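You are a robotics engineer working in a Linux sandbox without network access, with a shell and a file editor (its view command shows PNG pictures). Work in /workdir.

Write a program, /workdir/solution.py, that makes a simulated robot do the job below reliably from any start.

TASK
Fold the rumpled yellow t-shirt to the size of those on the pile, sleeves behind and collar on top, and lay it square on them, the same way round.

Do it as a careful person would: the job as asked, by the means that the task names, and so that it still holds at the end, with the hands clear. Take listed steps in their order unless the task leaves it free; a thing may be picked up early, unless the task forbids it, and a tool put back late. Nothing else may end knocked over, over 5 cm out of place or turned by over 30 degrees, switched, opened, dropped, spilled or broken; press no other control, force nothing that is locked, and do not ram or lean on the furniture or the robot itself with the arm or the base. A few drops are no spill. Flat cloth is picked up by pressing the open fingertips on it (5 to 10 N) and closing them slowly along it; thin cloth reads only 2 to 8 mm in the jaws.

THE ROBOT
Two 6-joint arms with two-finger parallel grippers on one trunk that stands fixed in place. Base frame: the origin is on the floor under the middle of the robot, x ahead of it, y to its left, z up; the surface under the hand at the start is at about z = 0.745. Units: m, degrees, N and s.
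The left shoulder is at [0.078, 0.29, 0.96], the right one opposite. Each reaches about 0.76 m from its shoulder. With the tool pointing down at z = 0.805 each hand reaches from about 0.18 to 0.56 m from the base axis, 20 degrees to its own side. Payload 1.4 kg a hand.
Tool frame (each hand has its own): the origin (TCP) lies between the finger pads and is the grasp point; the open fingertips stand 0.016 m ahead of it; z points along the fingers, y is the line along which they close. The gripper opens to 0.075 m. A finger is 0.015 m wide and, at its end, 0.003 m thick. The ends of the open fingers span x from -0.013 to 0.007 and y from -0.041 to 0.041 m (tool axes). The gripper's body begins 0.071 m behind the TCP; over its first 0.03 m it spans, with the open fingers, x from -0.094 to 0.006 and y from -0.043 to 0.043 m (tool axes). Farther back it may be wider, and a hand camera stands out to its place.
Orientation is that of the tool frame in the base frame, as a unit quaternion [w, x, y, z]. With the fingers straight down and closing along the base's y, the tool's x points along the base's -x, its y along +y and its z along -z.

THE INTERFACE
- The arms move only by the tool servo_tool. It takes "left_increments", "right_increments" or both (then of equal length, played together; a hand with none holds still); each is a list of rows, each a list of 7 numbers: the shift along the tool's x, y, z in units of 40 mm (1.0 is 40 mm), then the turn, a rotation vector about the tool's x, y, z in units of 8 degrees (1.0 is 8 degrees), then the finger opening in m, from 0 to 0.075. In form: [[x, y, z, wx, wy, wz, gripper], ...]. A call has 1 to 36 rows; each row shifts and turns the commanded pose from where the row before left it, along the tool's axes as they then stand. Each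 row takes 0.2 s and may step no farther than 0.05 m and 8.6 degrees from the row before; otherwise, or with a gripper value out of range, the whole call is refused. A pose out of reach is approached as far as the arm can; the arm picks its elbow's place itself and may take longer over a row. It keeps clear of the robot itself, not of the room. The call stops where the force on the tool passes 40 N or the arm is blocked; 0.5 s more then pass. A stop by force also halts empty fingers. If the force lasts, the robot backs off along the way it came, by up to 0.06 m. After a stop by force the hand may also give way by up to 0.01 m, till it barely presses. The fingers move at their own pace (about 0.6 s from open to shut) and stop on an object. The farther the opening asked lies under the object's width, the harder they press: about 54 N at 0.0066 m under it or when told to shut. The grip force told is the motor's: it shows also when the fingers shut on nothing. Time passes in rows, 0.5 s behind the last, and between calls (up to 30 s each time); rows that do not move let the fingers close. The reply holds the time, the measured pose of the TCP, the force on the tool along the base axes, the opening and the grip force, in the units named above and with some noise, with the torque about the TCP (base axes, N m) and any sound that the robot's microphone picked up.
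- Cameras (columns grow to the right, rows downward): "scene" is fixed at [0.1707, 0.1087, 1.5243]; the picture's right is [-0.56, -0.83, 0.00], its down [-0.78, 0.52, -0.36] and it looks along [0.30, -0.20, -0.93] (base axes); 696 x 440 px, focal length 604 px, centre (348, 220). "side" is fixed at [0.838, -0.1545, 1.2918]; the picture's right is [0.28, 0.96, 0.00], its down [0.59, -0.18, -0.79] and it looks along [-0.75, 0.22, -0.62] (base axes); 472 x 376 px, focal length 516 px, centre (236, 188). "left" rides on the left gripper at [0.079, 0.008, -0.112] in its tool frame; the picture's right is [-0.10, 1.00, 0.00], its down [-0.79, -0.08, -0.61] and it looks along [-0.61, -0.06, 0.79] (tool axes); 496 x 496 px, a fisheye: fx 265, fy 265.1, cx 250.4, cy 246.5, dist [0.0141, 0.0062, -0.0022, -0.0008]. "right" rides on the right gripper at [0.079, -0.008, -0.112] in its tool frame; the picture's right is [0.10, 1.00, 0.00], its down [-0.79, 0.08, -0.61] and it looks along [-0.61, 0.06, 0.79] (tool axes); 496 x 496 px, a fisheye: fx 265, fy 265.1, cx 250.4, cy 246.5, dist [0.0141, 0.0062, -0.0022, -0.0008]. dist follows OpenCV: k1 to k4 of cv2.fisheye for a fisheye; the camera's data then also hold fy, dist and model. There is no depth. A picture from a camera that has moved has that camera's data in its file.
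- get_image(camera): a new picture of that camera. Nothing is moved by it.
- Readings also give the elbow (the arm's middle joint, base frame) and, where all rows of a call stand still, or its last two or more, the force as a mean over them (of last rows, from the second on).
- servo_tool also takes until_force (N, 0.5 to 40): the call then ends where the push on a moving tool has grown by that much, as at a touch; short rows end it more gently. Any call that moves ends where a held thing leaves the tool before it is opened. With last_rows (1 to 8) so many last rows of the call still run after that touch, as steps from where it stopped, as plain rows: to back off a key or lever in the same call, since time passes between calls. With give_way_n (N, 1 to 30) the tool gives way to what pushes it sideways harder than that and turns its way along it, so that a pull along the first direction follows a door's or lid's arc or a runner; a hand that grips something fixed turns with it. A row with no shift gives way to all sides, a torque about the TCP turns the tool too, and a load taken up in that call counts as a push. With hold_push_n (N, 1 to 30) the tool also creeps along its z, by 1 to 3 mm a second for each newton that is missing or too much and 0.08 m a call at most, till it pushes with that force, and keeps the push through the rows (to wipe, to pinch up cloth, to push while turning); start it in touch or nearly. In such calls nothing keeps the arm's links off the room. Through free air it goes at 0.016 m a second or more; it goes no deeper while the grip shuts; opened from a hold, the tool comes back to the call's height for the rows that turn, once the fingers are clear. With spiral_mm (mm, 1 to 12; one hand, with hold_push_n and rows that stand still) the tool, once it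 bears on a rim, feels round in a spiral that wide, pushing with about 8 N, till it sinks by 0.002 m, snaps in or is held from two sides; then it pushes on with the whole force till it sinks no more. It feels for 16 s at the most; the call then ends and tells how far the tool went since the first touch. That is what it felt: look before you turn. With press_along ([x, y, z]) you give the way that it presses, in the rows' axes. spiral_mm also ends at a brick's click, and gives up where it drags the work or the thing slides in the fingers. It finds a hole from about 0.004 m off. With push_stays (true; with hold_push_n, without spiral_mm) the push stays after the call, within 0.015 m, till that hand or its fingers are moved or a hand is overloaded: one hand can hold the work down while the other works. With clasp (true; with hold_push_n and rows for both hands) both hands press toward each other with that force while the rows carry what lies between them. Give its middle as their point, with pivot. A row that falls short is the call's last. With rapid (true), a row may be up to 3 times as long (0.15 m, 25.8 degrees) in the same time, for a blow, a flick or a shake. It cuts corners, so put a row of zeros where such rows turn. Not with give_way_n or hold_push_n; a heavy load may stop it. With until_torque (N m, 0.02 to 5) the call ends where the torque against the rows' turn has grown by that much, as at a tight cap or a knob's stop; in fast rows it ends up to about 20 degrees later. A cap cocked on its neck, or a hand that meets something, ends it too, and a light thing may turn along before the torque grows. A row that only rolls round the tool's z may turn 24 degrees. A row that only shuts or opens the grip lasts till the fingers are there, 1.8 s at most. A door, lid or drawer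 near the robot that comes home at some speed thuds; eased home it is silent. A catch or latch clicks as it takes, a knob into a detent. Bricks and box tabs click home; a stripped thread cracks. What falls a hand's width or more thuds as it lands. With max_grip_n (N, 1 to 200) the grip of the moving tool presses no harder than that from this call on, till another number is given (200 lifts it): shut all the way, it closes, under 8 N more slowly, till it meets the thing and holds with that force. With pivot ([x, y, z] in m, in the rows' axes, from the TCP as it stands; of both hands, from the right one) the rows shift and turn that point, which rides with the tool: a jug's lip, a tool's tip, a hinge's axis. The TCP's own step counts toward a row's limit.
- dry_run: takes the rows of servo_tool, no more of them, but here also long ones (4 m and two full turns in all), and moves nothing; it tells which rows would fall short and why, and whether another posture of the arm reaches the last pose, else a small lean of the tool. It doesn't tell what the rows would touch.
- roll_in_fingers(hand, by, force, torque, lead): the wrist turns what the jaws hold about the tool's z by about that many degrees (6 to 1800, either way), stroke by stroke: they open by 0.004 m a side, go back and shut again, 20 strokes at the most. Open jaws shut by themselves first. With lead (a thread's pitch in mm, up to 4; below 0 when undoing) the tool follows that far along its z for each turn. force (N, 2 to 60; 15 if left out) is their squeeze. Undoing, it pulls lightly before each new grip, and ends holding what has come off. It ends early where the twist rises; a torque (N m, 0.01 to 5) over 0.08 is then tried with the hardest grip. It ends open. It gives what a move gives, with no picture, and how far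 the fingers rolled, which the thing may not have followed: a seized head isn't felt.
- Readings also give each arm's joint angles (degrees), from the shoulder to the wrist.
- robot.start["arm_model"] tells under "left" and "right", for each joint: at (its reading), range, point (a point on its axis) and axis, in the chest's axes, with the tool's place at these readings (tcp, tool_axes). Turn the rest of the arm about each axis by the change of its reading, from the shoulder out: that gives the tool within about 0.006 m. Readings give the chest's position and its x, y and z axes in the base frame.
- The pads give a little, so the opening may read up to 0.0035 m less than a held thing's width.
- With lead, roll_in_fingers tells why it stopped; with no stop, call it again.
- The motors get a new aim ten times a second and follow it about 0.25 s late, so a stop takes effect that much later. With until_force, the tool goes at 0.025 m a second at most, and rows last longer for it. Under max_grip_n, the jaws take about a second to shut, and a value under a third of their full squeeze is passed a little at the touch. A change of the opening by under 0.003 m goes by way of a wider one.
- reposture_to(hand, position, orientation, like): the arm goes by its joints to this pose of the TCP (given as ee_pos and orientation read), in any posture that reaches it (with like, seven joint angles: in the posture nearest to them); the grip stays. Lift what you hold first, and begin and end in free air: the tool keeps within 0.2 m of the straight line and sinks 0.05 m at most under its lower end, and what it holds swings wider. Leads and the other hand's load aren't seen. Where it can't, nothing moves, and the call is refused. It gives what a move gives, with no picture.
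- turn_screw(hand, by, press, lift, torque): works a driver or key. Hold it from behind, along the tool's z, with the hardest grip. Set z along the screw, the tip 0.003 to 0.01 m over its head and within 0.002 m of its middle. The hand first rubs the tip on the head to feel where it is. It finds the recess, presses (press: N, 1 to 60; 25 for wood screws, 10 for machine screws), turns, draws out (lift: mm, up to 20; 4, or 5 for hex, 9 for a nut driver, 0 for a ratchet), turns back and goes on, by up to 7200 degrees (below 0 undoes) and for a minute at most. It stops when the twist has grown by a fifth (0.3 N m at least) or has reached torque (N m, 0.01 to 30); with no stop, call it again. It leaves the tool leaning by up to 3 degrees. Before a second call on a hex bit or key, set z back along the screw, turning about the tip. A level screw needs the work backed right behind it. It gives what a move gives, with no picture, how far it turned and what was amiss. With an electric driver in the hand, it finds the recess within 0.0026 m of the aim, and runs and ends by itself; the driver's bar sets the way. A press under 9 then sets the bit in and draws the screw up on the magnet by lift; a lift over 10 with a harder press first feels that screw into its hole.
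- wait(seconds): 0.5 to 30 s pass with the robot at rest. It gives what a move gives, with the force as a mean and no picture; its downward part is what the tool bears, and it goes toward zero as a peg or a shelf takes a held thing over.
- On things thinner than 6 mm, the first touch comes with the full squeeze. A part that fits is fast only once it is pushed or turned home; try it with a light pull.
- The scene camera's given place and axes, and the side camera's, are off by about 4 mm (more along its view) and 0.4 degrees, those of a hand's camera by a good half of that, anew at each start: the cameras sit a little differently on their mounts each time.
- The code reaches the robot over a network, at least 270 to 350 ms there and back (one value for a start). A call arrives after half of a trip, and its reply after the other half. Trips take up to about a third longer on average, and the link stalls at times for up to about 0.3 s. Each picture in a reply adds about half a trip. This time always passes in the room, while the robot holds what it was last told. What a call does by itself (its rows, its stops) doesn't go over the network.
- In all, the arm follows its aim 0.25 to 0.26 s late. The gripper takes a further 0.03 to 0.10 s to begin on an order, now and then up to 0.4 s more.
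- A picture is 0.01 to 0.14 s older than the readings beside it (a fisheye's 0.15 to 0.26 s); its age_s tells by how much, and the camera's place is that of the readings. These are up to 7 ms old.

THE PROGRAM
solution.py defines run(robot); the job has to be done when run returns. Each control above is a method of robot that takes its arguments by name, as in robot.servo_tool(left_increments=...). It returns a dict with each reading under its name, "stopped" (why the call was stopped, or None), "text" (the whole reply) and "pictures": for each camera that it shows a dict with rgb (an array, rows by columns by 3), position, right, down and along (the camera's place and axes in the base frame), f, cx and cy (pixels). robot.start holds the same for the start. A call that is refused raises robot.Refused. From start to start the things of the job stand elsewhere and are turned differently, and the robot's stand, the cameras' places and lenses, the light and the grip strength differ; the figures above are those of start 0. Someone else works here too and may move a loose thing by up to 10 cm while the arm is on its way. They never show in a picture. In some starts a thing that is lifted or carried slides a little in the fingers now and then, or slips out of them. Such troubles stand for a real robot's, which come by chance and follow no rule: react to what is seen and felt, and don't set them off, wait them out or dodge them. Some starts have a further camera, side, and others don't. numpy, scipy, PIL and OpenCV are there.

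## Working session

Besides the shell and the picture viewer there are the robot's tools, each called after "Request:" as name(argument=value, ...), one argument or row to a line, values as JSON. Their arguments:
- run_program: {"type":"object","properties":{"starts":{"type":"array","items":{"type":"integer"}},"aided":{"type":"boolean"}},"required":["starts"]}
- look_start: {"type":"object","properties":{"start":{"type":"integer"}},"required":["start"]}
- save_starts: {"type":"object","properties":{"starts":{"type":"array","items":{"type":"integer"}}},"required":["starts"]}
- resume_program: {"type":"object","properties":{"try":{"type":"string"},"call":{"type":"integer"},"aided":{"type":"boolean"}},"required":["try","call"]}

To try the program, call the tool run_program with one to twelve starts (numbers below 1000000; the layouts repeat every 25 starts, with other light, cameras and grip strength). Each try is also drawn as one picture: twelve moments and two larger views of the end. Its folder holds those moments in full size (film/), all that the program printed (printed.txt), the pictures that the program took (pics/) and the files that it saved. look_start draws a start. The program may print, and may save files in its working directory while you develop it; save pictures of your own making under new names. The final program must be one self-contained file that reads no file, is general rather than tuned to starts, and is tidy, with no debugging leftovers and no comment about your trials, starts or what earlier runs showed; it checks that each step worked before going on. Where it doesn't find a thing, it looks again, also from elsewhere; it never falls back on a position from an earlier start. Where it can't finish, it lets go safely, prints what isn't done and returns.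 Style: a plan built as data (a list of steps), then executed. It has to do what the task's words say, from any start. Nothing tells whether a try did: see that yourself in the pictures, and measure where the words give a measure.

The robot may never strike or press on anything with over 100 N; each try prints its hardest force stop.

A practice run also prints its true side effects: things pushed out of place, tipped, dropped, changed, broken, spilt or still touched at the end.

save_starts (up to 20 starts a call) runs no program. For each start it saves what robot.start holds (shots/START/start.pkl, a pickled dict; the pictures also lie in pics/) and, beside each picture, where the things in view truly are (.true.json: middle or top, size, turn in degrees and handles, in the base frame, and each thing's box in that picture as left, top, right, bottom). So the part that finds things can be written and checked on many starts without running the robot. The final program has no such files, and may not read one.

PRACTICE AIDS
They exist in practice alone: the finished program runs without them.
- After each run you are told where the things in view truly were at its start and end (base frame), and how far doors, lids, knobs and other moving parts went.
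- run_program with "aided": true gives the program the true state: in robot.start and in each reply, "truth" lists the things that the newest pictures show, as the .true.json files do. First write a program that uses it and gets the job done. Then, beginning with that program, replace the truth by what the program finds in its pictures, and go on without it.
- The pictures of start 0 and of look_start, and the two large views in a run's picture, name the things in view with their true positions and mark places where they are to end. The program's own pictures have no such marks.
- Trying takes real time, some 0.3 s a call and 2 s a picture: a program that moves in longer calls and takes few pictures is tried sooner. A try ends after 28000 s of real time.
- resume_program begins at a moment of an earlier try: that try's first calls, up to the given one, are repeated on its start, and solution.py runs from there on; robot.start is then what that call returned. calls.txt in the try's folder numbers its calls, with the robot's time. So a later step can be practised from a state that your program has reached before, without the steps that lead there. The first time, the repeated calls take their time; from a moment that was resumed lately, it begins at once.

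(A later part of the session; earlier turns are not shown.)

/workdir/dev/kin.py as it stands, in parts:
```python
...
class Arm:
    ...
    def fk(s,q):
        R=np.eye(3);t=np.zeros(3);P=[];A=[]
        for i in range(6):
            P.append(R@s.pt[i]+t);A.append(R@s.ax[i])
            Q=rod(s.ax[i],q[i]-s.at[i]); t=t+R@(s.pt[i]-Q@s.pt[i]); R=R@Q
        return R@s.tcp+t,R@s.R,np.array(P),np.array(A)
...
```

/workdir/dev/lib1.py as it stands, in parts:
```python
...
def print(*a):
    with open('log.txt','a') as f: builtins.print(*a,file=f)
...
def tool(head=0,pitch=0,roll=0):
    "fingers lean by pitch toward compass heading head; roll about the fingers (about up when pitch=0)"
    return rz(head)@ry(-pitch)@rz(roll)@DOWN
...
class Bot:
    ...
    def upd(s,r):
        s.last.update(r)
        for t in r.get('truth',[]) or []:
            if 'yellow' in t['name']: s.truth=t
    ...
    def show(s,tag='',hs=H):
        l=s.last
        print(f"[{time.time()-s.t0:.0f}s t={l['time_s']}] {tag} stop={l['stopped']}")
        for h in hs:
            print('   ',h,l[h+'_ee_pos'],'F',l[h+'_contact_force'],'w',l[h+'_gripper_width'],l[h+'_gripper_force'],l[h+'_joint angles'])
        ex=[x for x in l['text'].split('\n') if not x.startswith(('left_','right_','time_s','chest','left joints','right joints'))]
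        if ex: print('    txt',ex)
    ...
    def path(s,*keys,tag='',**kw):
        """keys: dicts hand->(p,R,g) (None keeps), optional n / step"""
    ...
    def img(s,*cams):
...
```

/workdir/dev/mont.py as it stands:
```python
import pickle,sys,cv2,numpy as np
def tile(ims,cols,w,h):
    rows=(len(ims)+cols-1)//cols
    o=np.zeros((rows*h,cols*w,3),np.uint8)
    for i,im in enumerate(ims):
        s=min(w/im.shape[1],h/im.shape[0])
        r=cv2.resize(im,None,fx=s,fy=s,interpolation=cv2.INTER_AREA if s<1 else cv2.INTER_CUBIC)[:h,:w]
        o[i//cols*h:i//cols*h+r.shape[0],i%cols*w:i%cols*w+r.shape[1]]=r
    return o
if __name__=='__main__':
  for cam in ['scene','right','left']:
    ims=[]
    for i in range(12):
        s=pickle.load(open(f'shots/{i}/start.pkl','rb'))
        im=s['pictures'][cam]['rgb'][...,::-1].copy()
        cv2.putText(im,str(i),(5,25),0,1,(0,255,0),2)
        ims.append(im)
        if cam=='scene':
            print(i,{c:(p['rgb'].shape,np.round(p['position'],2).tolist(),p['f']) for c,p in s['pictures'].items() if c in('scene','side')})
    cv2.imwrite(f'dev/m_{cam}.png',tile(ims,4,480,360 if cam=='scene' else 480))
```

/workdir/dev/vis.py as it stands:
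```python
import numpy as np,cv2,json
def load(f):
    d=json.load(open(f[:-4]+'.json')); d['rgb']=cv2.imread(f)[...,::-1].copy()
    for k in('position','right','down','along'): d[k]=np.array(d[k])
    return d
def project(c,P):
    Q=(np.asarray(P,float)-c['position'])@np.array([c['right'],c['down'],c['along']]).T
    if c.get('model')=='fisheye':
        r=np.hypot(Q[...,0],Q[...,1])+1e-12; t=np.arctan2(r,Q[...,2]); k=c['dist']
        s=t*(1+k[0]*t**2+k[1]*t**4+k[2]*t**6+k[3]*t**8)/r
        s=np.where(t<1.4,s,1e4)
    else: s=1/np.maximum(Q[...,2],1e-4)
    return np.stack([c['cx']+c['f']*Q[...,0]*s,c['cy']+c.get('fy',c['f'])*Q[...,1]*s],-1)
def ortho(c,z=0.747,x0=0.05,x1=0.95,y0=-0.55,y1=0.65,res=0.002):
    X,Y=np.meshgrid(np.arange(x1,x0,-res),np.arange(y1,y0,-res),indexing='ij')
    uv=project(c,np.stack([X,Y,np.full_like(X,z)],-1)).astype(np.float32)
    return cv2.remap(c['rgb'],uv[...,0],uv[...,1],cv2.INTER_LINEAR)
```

```bash
cd /workdir/dev; cat > t3.py <<'E'
import pickle,numpy as np
from kin import *
from reg import *
from scipy.optimize import least_squares
res=pickle.load(open('reg.pkl','rb'))
def rowsfor(st):
    S=pickle.load(open(f'../shots/{st}/start.pkl','rb'))
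    out=[]
    for (s_,i),(h,s,c,r) in res.items():
        if s_!=st or r[0]<0.8 or r[0]-r[1]<0.1: continue
        a=Arm(S['arm_model'][h]); q=np.radians(s[h+'_joint angles'])[J]
        t,R,P,Ax=a.fk(q); p=np.array(s[h+'_ee_pos'])
        out.append((h,i,q,p,R,P,Ax,c,r[2]))
    return out,S
def design(row,terms,sc):
    h,i,q,p,R,P,Ax,c,x=row
    cols=[];sig=[]
    tw=lambda a,pt:np.r_[a,np.cross(a,p-pt)]
    for hh in H:
        k=float(hh==h)
        for j in range(6): cols.append(k*tw(Ax[j],P[j])); sig.append(np.radians(2))
        if 'scale' in terms:
            for j in range(6): cols.append(k*tw(Ax[j],P[j])*(q[j]-np.radians([0,20,90,60,90,0])[j])); sig.append(0.02)
        if 'sincos' in terms:
            for j in range(6):
                cols.append(k*tw(Ax[j],P[j])*np.sin(q[j])); sig.append(0.02)
                cols.append(k*tw(Ax[j],P[j])*np.cos(q[j])); sig.append(0.02)
        if 'grav' in terms:
            for j in range(1,5):
                cols.append(k*tw(Ax[j],P[j])*np.cross(p-0.1*R[:,2]-P[j],[0,0,-1])@Ax[j] if 0 else k*tw(Ax[j],P[j])*(np.cross(p-0.1*R[:,2]-P[j],[0,0,-1])@Ax[j])); sig.append(0.05)
        if 'mount' in terms:
            for j in range(3): cols.append(k*tw(R[:,j],c['position'])); sig.append(np.radians(0.25))
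            for j in range(3): cols.append(k*np.r_[0,0,0,R[:,j]]); sig.append(0.002)
        if 'tool' in terms:
            for j in range(3): cols.append(k*tw(R[:,j],p)); sig.append(np.radians(2))
        if 'base' in terms:
            for j in range(3): cols.append(k*tw(np.eye(3)[j],P[0])); sig.append(np.radians(1))
            for j in range(3): cols.append(k*np.r_[0,0,0,np.eye(3)[j]]); sig.append(0.004)
    for j in range(3): cols.append(tw(np.eye(3)[j],sc)); sig.append(np.radians(0.4))
    for j in range(3): cols.append(np.r_[0,0,0,np.eye(3)[j]]); sig.append(0.004)
    return np.array(cols).T,np.array(sig)
if __name__=='__main__':
  for terms in [('mount',),('mount','grav'),('mount','scale'),('mount','tool'),('mount','base'),('mount','base','tool'),('mount','grav','scale'),('mount','base','tool','grav')]:
    E=[];E2=[]
    for st in range(12):
        rows,S=rowsfor(st); sc=np.array([0.4,0,0.745])
        W=np.r_[[1/np.radians(0.2)]*3,[1/0.002]*3]
        D=[design(r,terms,sc) for r in rows]; sig=D[0][1]
        def fit(idx):
            Aa=np.vstack([D[k][0]*W[:,None]*sig for k in idx]); b=np.concatenate([rows[k][-1]*W for k in idx])
            return np.linalg.solve(Aa.T@Aa+np.eye(len(sig)),Aa.T@b)*sig
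        x=fit(range(len(rows)))
        for k in range(len(rows)):
            E.append(D[k][0]@x-rows[k][-1]); E2.append(D[k][0]@fit([j for j in range(len(rows)) if j!=k])-rows[k][-1])
        if terms==('mount',): print(st,len(rows),np.degrees(x[:6]).round(1),np.degrees(x[12:18]).round(1))
    f=lambda E:(np.sqrt(np.mean(np.square(E),0))*np.r_[[57.3]*3,[1000]*3]).round(2)
    print(terms,f(E),'loo',f(E2))
E
python3 t3.py
```

```text
0 18 [ 1.3  1.9 -1.3  2.3  0.9 -0.4] [-1.3  1.2 -0.   3.2 -1.3 -1.1]
1 18 [-0.8  2.9 -2.5  4.8 -0.5 -1.7] [-0.7  1.5 -1.3  3.  -0.4 -0.7]
2 18 [ 1.7  0.8 -0.9  0.4  2.6  3. ] [-0.6  1.3 -1.3  3.5  1.8 -3.2]
3 17 [ 0.5 -0.3 -0.8 -3.  -1.7 -1.3] [-1.3  0.9 -1.2  1.2 -0.1 -1.3]
4 16 [-0.8  1.3 -0.6  0.8 -0.1  0.2] [ 1.4 -0.1  1.3 -3.1 -0.   1.5]
5 15 [ 0.2  1.5 -1.8  1.9  0.5  5.3] [ 0.   1.4 -2.2  3.4  2.3  2.9]
6 14 [ 0.4  1.1 -1.5 -0.9 -1.9  1.7] [-1.3  1.8 -1.   1.4  1.1  3.8]
7 20 [-0.7  0.8 -1.2  2.2 -1.3  0.8] [ 0.3  0.4 -0.8  1.1  1.9  2.2]
8 15 [ 0.1  0.8  0.5  0.7 -0.3 -3.8] [-0.1  1.2 -0.8  3.3  0.4 -1.4]
9 18 [-0.1  1.2 -0.9  1.3  0.7 -3.9] [ 0.5  0.3 -0.2  0.8  1.1 -0.5]
10 18 [ 0.3  1.5 -1.4  0.9  2.1 -2.3] [ 0.9  1.1 -0.7 -1.4  1.5  2.9]
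11 15 [ 1.7 -0.2 -0.8 -2.3  1.7 -0.5] [-2.8  1.4 -2.2  3.8 -2.6  2.8]
('mount',) [0.18 0.18 0.18 1.44 2.41 1.33] loo [0.25 0.23 0.2  1.98 3.26 1.74]
('mount', 'grav') [0.16 0.12 0.18 1.41 2.37 1.27] loo [0.25 0.19 0.21 1.96 3.23 1.64]
('mount', 'scale') [0.16 0.12 0.14 1.42 2.29 1.2 ] loo [0.26 0.23 0.23 2.13 3.16 1.6 ]
('mount', 'tool') [0.18 0.17 0.18 1.45 2.37 1.32] loo [0.28 0.26 0.21 2.03 3.22 1.73]
('mount', 'base') [0.14 0.17 0.18 1.16 2.16 1.23] loo [0.2  0.22 0.21 1.69 3.05 1.66]
('mount', 'base', 'tool') [0.14 0.16 0.18 1.17 2.13 1.21] loo [0.23 0.25 0.21 1.77 3.01 1.65]
('mount', 'grav', 'scale') [0.16 0.11 0.14 1.36 2.29 1.21] loo [0.27 0.21 0.23 2.09 3.18 1.64]
('mount', 'base', 'tool', 'grav') [0.12 0.1  0.18 1.09 2.05 1.17] loo [0.21 0.18 0.21 1.64 2.92 1.6 ]
```

```bash
cd /workdir/dev; cat > t4.py <<'E'
import pickle,numpy as np,cv2
from vis import *
from mont import tile
ims=[]
for st in [0,3,4,6,9,27,30,57]:
    S=pickle.load(open(f'../shots/{st}/start.pkl','rb'))
    for cam in ['scene','side','left']:
        o=ortho(S['pictures'][cam],0.76,0.2,0.6,-0.4,0.35).astype(np.float32)
        o=cv2.GaussianBlur(o,(0,0),0.8)+8
        r,g,b=o[...,0],o[...,1],o[...,2]
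        u=np.log(r/g);v=np.log(g/b)
        Hh=np.histogram2d(v.ravel(),u.ravel(),bins=[240,300],range=[[-0.4,2.0],[-0.3,1.2]])[0]
        im=cv2.applyColorMap(np.clip(np.log1p(Hh)*45,0,255).astype(np.uint8),cv2.COLORMAP_INFERNO)[::-1].copy()
        cv2.line(im,(60,0),(60,240),(80,80,80));cv2.line(im,(160,0),(160,240),(80,80,80));cv2.line(im,(0,200),(300,200),(80,80,80));cv2.line(im,(0,100),(300,100),(80,80,80))
        cv2.putText(im,f'{st} {cam}',(170,20),0,0.6,(255,255,255))
        ims.append(im)
cv2.imwrite('s.png',tile(ims,6,300,240))
E
python3 t4.py
```

```text
(no output)
```

View /workdir/dev/s.png

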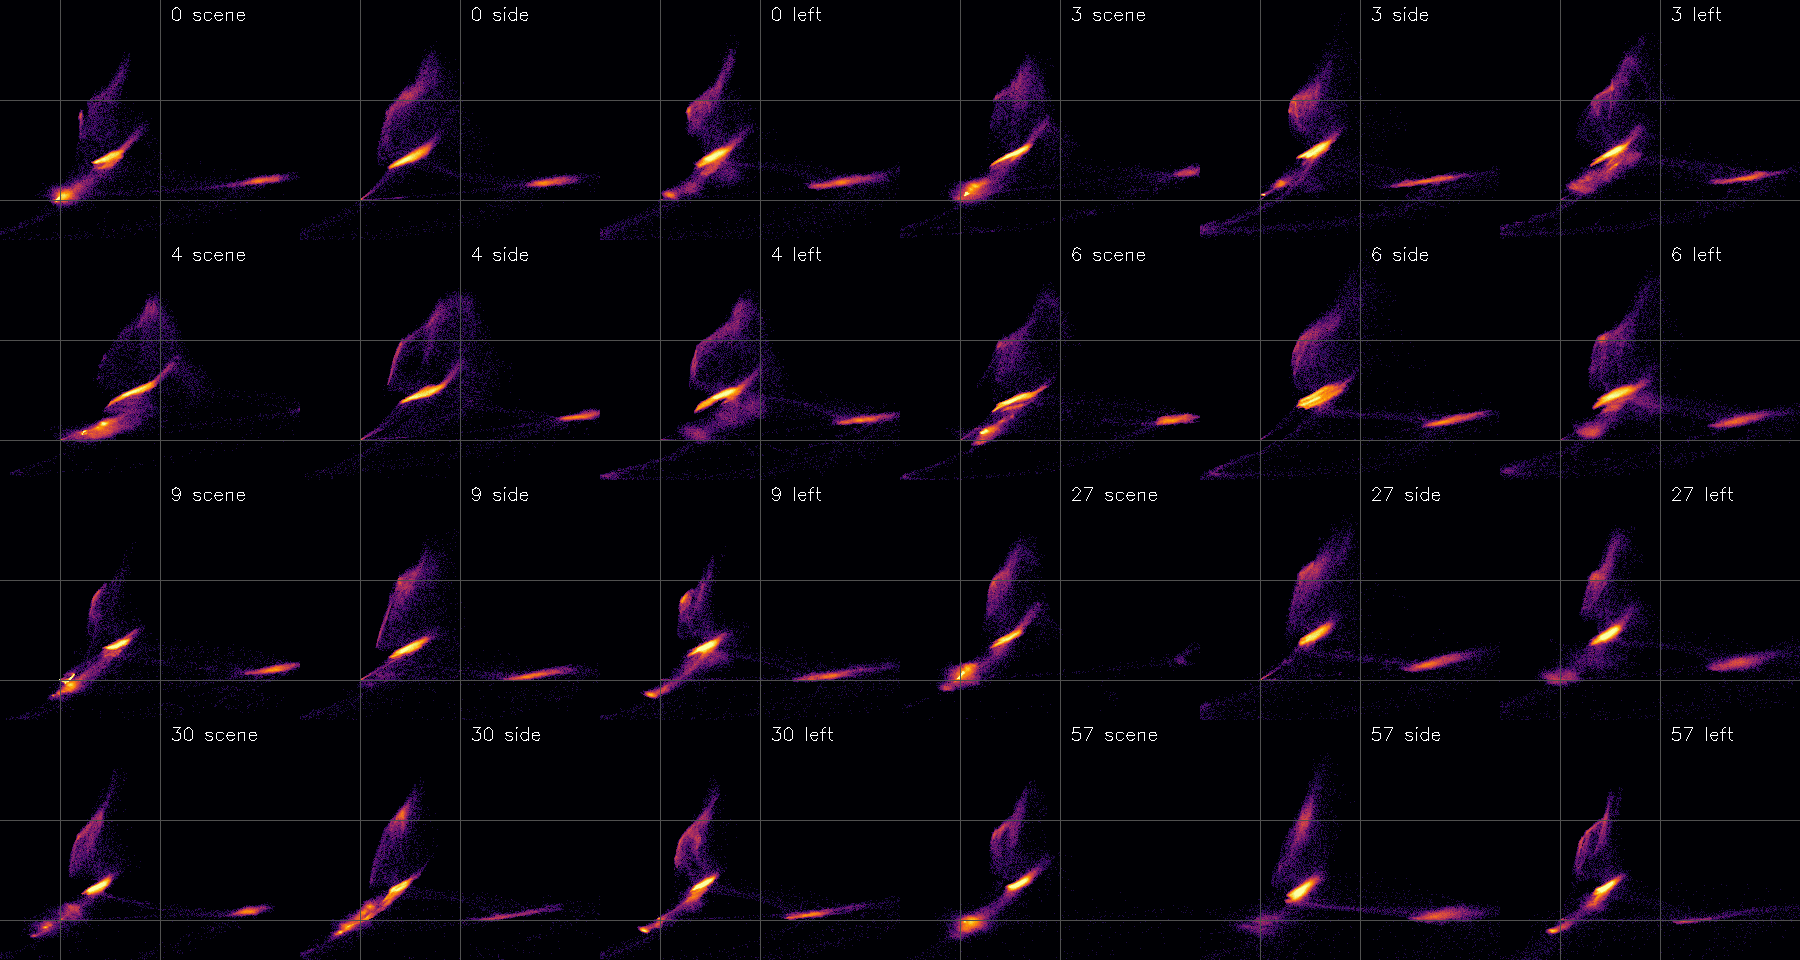

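```bash
cd /workdir; cat > solution.py <<'E'
import sys,os
sys.path.insert(0,'/workdir/dev')
from lib1 import *
def run(robot):
    b=Bot(robot)
    def raw(tag,**k): b.upd(robot.servo_tool(**k)); b.show(tag,[h for h in H if h+'_increments' in k])
    b.path({'left':([0.28,0.42,0.85],tool(0),0.06),'right':([0.30,-0.08,0.9],tool(0),0.06)},tag='go')
    for i in range(5): raw('2mm',left_increments=[[0,0,0.05,0,0,0,0.06]])
    for i in range(2): raw('-5mm',left_increments=[[0,0,-0.125,0,0,0,0.06]])
    b.path({'left':([0.28,0.42,0.775],tool(0),0.06)},tag='go')
    for i in range(7): raw('press 5mm',left_increments=[[0,0,0.125,0,0,0,0.06]]+[[0,0,0,0,0,0,0.06]]*2)
    raw('close',left_increments=[[0,0,0,0,0,0,0.06-0.012*i] for i in range(1,6)])
    raw('up 60',left_increments=[[0,0,-0.75,0,0,0,0.0]]*2)
    b.path({'left':([0.28,0.42,0.80],tool(0),0.06),'n':3},{'left':([0.28,0.42,0.757],)},tag='go')
    raw('pinch',left_increments=[[0,0,0,0,0,0,max(0,0.06-0.012*i)] for i in range(1,6)],hold_push_n=6)
    raw('up 60',left_increments=[[0,0,-0.75,0,0,0,0.0]]*2)
    b.path({'left':([0.58,0.35,0.85],tool(0,25),0.06)},{'left':([0.58,0.35,0.775],)},tag='go')
    for i in range(7): raw('press 5mm',left_increments=[[*(tool(0,25).T@[0,0,-0.125]),0,0,0,0.06]]+[[0,0,0,0,0,0,0.06]]*2)
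    b.path({'left':([0.58,0.35,0.80],tool(0,25),0.06),'n':3},{'left':([0.58,0.35,0.757],)},tag='go')
    raw('pinch',left_increments=[[0,0,0,0,0,0,max(0,0.06-0.012*i)] for i in range(1,6)],hold_push_n=6,press_along=[float(v) for v in tool(0,25).T@[0,0,-1]])
    b.path({'left':([0.38,0.1,0.97],tool(0,10),0.0),'right':([0.38,-0.1,0.97],tool(0,10),0.0)},tag='go')
    print(robot.dry_run(left_increments=[[0,-0.125,0,0,0,0,0]]*20,right_increments=[[0,0.125,0,0,0,0,0]]*20)['text'])
    raw('together',left_increments=[[0,-0.125,0,0,0,0,0]]*10,right_increments=[[0,0.125,0,0,0,0,0]]*10)
    b.img('side','left')
    print(robot.dry_run(left_increments=[[0,-0.125,0,0,0,0,0]]*10,right_increments=[[0,0.125,0,0,0,0,0]]*10)['text'])
E
```

```text
(no output)
```

Request:
run_program(
  starts=[0],
)

```text
start 0: the program ran to its end; ended at 53 s after 37 calls; force stops 1, the hardest at 40 N; side effects: none; picture: runs/006_start0/film.png
truly, at the start (base frame, m): small yellow t-shirt middle [0.385, 0.145, 0.779], its own corners (two of the hem, then the upper outer ends) [[0.317, 0.145, 0.747], [0.374, 0.146, 0.746], [0.415, 0.051, 0.746], [0.327, 0.227, 0.751]], the middle of its top edge [0.477, 0.139, 0.746], 21% lying open; folded red t-shirt middle [0.363, -0.279, 0.776], turned -106.0 degrees; folded blue t-shirt middle [0.361, -0.275, 0.755], turned -109.0 degrees
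truly, at the end (base frame, m): small yellow t-shirt middle [0.385, 0.145, 0.779], its own corners (two of the hem, then the upper outer ends) [[0.317, 0.145, 0.747], [0.374, 0.146, 0.746], [0.415, 0.051, 0.746], [0.327, 0.227, 0.751]], the middle of its top edge [0.477, 0.139, 0.746], 21% lying open; folded red t-shirt middle [0.363, -0.279, 0.776], turned -106.0 degrees; folded blue t-shirt middle [0.361, -0.275, 0.755], turned -109.0 degrees
```

```bash
cd /workdir; d=$(ls -d runs/* | tail -1); echo $d; cat $d/log.txt | cut -c1-330 | sed 's/stop=None//' | paste -sd' ' | sed 's/ \[\([0-9]*s t=\)/\n[\1/g' | sed 's/  */ /g'
```

```text
runs/006_start0
[3s t=2.9] go n=8 {'left': [0.28, 0.42, 0.85], 'right': [0.3, -0.08, 0.9]} left [0.2831, 0.4224, 0.8501] F [-1.1, -0.5, 1.4] w 0.0599 0.0 [-24.3, 11.9, 0.0, 122.3, 45.3, 90.7, -23.9] right [0.3002, -0.0789, 0.9039] F [1.8, -0.3, 0.9] w 0.0596 0.1 [37.9, 20.8, 0.0, 97.3, 61.5, 90.0, 38.0]
[4s t=4.0] 2mm left [0.283, 0.4223, 0.8491] F [1.4, 0.8, 2.0] w 0.0599 0.0 [-24.3, 12.1, 0.0, 122.4, 45.2, 90.7, -24.0]
[6s t=5.0] 2mm left [0.2819, 0.422, 0.8474] F [0.6, 0.5, 2.5] w 0.0599 0.1 [-24.2, 12.1, 0.0, 122.8, 44.7, 90.7, -24.0]
[7s t=6.0] 2mm left [0.2821, 0.4221, 0.8456] F [1.3, 1.2, 1.0] w 0.0599 0.1 [-24.3, 12.3, 0.0, 123.0, 44.3, 90.7, -24.0]
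[9s t=7.1] 2mm left [0.2814, 0.4221, 0.8446] F [0.6, -0.4, 1.8] w 0.0599 0.0 [-24.3, 12.3, 0.0, 123.3, 44.0, 90.7, -24.0]
[11s t=8.1] 2mm left [0.2809, 0.4217, 0.8426] F [0.2, -0.2, 1.4] w 0.0599 0.1 [-24.3, 12.4, 0.0, 123.7, 43.5, 90.7, -24.0]
[12s t=9.2] -5mm left [0.278, 0.4201, 0.8436] F [-1.1, -0.5, -0.9] w 0.0599 0.0 [-24.3, 12.4, 0.0, 123.6, 44.4, 90.7, -24.1]
[14s t=10.3] -5mm left [0.2751, 0.4192, 0.8457] F [0.7, 0.0, -2.8] w 0.0599 0.0 [-24.4, 12.1, 0.0, 123.6, 45.3, 90.7, -24.1]
[15s t=11.5] go n=2 {'left': [0.28, 0.42, 0.775]} left [0.2887, 0.4215, 0.7812] F [-1.2, -0.5, 2.4] w 0.0599 0.0 [-24.2, 21.7, 0.0, 128.5, 28.2, 89.6, -24.4]
[17s t=12.9] press 5mm left [0.2879, 0.4218, 0.7758] F [-0.7, -0.5, 2.2] w 0.0599 0.1 [-24.4, 22.8, 0.0, 128.6, 27.3, 89.6, -24.5]
[19s t=14.3] press 5mm left [0.2882, 0.4221, 0.7718] F [0.4, -0.3, 1.1] w 0.0599 0.0 [-24.4, 23.5, 0.0, 128.8, 26.3, 89.6, -24.5]
[20s t=15.7] press 5mm left [0.2879, 0.4221, 0.7664] F [0.2, 0.2, 2.9] w 0.0599 0.1 [-24.4, 24.4, 0.0, 129.1, 25.1, 89.6, -24.5]
[21s t=17.2] press 5mm left [0.2878, 0.4221, 0.7611] F [0.6, -0.3, 1.9] w 0.0599 0.0 [-24.4, 25.4, 0.0, 129.4, 23.8, 89.6, -24.5]
[24s t=18.6] press 5mm left [0.288, 0.4222, 0.7605] F [-1.5, -1.2, 6.0] w 0.0599 0.0 [-24.4, 25.5, 0.0, 129.4, 23.6, 89.6, -24.5]
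[26s t=20.0] press 5mm left [0.288, 0.4224, 0.7601] F [-2.3, -2.0, 9.8] w 0.0599 0.0 [-24.4, 25.6, 0.0, 129.4, 23.5, 89.7, -24.5]
[28s t=21.5] press 5mm left [0.2878, 0.4225, 0.7597] F [-3.3, -2.3, 15.2] w 0.0599 0.1 [-24.4, 25.7, 0.0, 129.4, 23.4, 89.8, -24.4]
[31s t=23.5] close left [0.2904, 0.4236, 0.7597] F [-0.2, -1.6, 13.6] w 0.0 40.9 [-24.4, 26.0, 0.0, 128.8, 23.6, 89.7, -24.4]
[33s t=24.7] up 60 left [0.2826, 0.4194, 0.8012] F [2.0, 1.2, -2.3] w 0.0 40.5 [-24.3, 18.4, 0.0, 127.3, 34.0, 89.7, -24.3]
[36s t=26.3] go n=4 {'left': [0.28, 0.42, 0.757]} left [0.286, 0.4214, 0.761] F [-0.7, -0.6, 2.3] w 0.0599 0.0 [-24.4, 25.1, 0.0, 129.9, 23.5, 89.7, -24.5]
[40s t=29.0] pinch stop=stopped in row 5 (left hand): the force on the tool passed its limit at 40 N (the readings are from after the stop); the commanded pose is now the measured one left [0.2882, 0.4225, 0.7609] F [0.5, -0.7, 0.6] w 0.0 0.1 [-24.3, 25.3, 0.0, 129.6, 23.4, 89.9, -24.5] txt ['stops so far: 1, the hardest at 40 N', 'stopped in row 5 (left hand): the force on the tool passed its limit at 40 N (the readings are from after the stop); the commanded pose is now the measured one']
[42s t=30.2] up 60 left [0.2834, 0.4198, 0.8157] F [0.2, -0.5, -2.7] w 0.0 0.1 [-24.2, 15.7, 0.0, 126.7, 36.5, 89.8, -24.4] txt ['stops so far: 1, the hardest at 40 N']
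[45s t=32.9] go n=9 {'left': [0.58, 0.35, 0.775]} left [0.5866, 0.3537, 0.7907] F [-0.8, -0.1, 1.6] w 0.0603 0.2 [-6.2, 52.5, 0.0, 73.4, 28.1, 87.4, -5.7] txt ['stops so far: 1, the hardest at 40 N']
[46s t=34.3] press 5mm left [0.5855, 0.3537, 0.7849] F [-0.9, -0.2, 0.5] w 0.0603 0.0 [-6.2, 52.9, 0.0, 73.9, 27.2, 87.4, -5.7] txt ['stops so far: 1, the hardest at 40 N']
[49s t=35.7] press 5mm left [0.5853, 0.3536, 0.78] F [-1.7, 0.8, 1.4] w 0.0603 0.0 [-6.1, 53.3, 0.0, 74.4, 26.3, 87.4, -5.7] txt ['stops so far: 1, the hardest at 40 N']
[50s t=37.2] press 5mm left [0.5859, 0.3534, 0.775] F [0.7, -0.8, 1.3] w 0.0603 0.0 [-6.1, 54.0, 0.0, 74.4, 25.6, 87.4, -5.7] txt ['stops so far: 1, the hardest at 40 N']
[52s t=38.6] press 5mm left [0.5855, 0.3534, 0.7696] F [-6.5, -0.5, 1.8] w 0.0603 0.0 [-6.1, 54.5, 0.0, 74.8, 24.9, 87.4, -5.7] txt ['stops so far: 1, the hardest at 40 N']
[53s t=40.0] press 5mm left [0.5864, 0.3533, 0.7655] F [-1.2, 0.8, 0.8] w 0.0603 0.1 [-6.1, 55.0, 0.0, 74.8, 24.2, 87.4, -5.7] txt ['stops so far: 1, the hardest at 40 N']
[55s t=41.5] press 5mm left [0.5865, 0.3533, 0.7651] F [-1.8, 0.8, 3.8] w 0.0603 0.0 [-6.1, 55.0, 0.0, 74.8, 24.2, 87.4, -5.7] txt ['stops so far: 1, the hardest at 40 N']
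[57s t=43.0] press 5mm left [0.5863, 0.3532, 0.7651] F [-3.1, 1.0, 6.0] w 0.0603 0.1 [-6.1, 55.1, 0.0, 74.8, 24.1, 87.4, -5.7] txt ['stops so far: 1, the hardest at 40 N']
[59s t=44.6] go n=4 {'left': [0.58, 0.35, 0.757]} left [0.5769, 0.3514, 0.7639] F [2.4, 1.6, 10.2] w 0.0603 0.1 [-6.1, 54.4, 0.0, 75.9, 25.4, 87.3, -5.6] txt ['stops so far: 1, the hardest at 40 N']
[62s t=46.7] pinch left [0.5814, 0.3467, 0.7638] F [-3.0, -0.4, 7.9] w 0.0 40.6 [-5.6, 54.3, 0.0, 76.4, 23.7, 87.2, -5.1] txt ['stops so far: 1, the hardest at 40 N']
[66s t=49.3] go n=9 {'left': [0.38, 0.1, 0.97], 'right': [0.38, -0.1, 0.97]} left [0.3777, 0.0981, 0.9425] F [-1.6, 1.6, -3.2] w 0.0 39.1 [30.9, 26.0, 0.0, 80.1, 67.6, 94.3, 30.7] right [0.3777, -0.0975, 0.971] F [1.2, 1.0, 0.5] w 0.0 41.6 [31.2, 23.3, 0.0, 77.5, 70.3, 94.8, 31.1] txt ['stops so far: 1, the hardest at 40 N'] every row is in reach
[69s t=51.6] together stop=stopped in row 6 (left hand): the arm was blocked (arm near the other arm); the commanded pose is now the measured one left [0.3792, 0.0784, 0.9501] F [2.1, -1.4, 1.8] w 0.0 38.7 [33.1, 27.5, 0.0, 76.2, 69.0, 94.4, 33.1] right [0.3796, -0.0794, 0.9707] F [2.3, 1.9, 1.2] w 0.0 41.5 [33.2, 26.3, 0.0, 73.2, 71.9, 95.1, 33.0] txt ['stops so far: 2, the hardest at 40 N', 'stopped in row 6 (left hand): the arm was blocked (arm near the other arm); the commanded pose is now the measured one'] img 1 side img 2 left every row is in reach
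```

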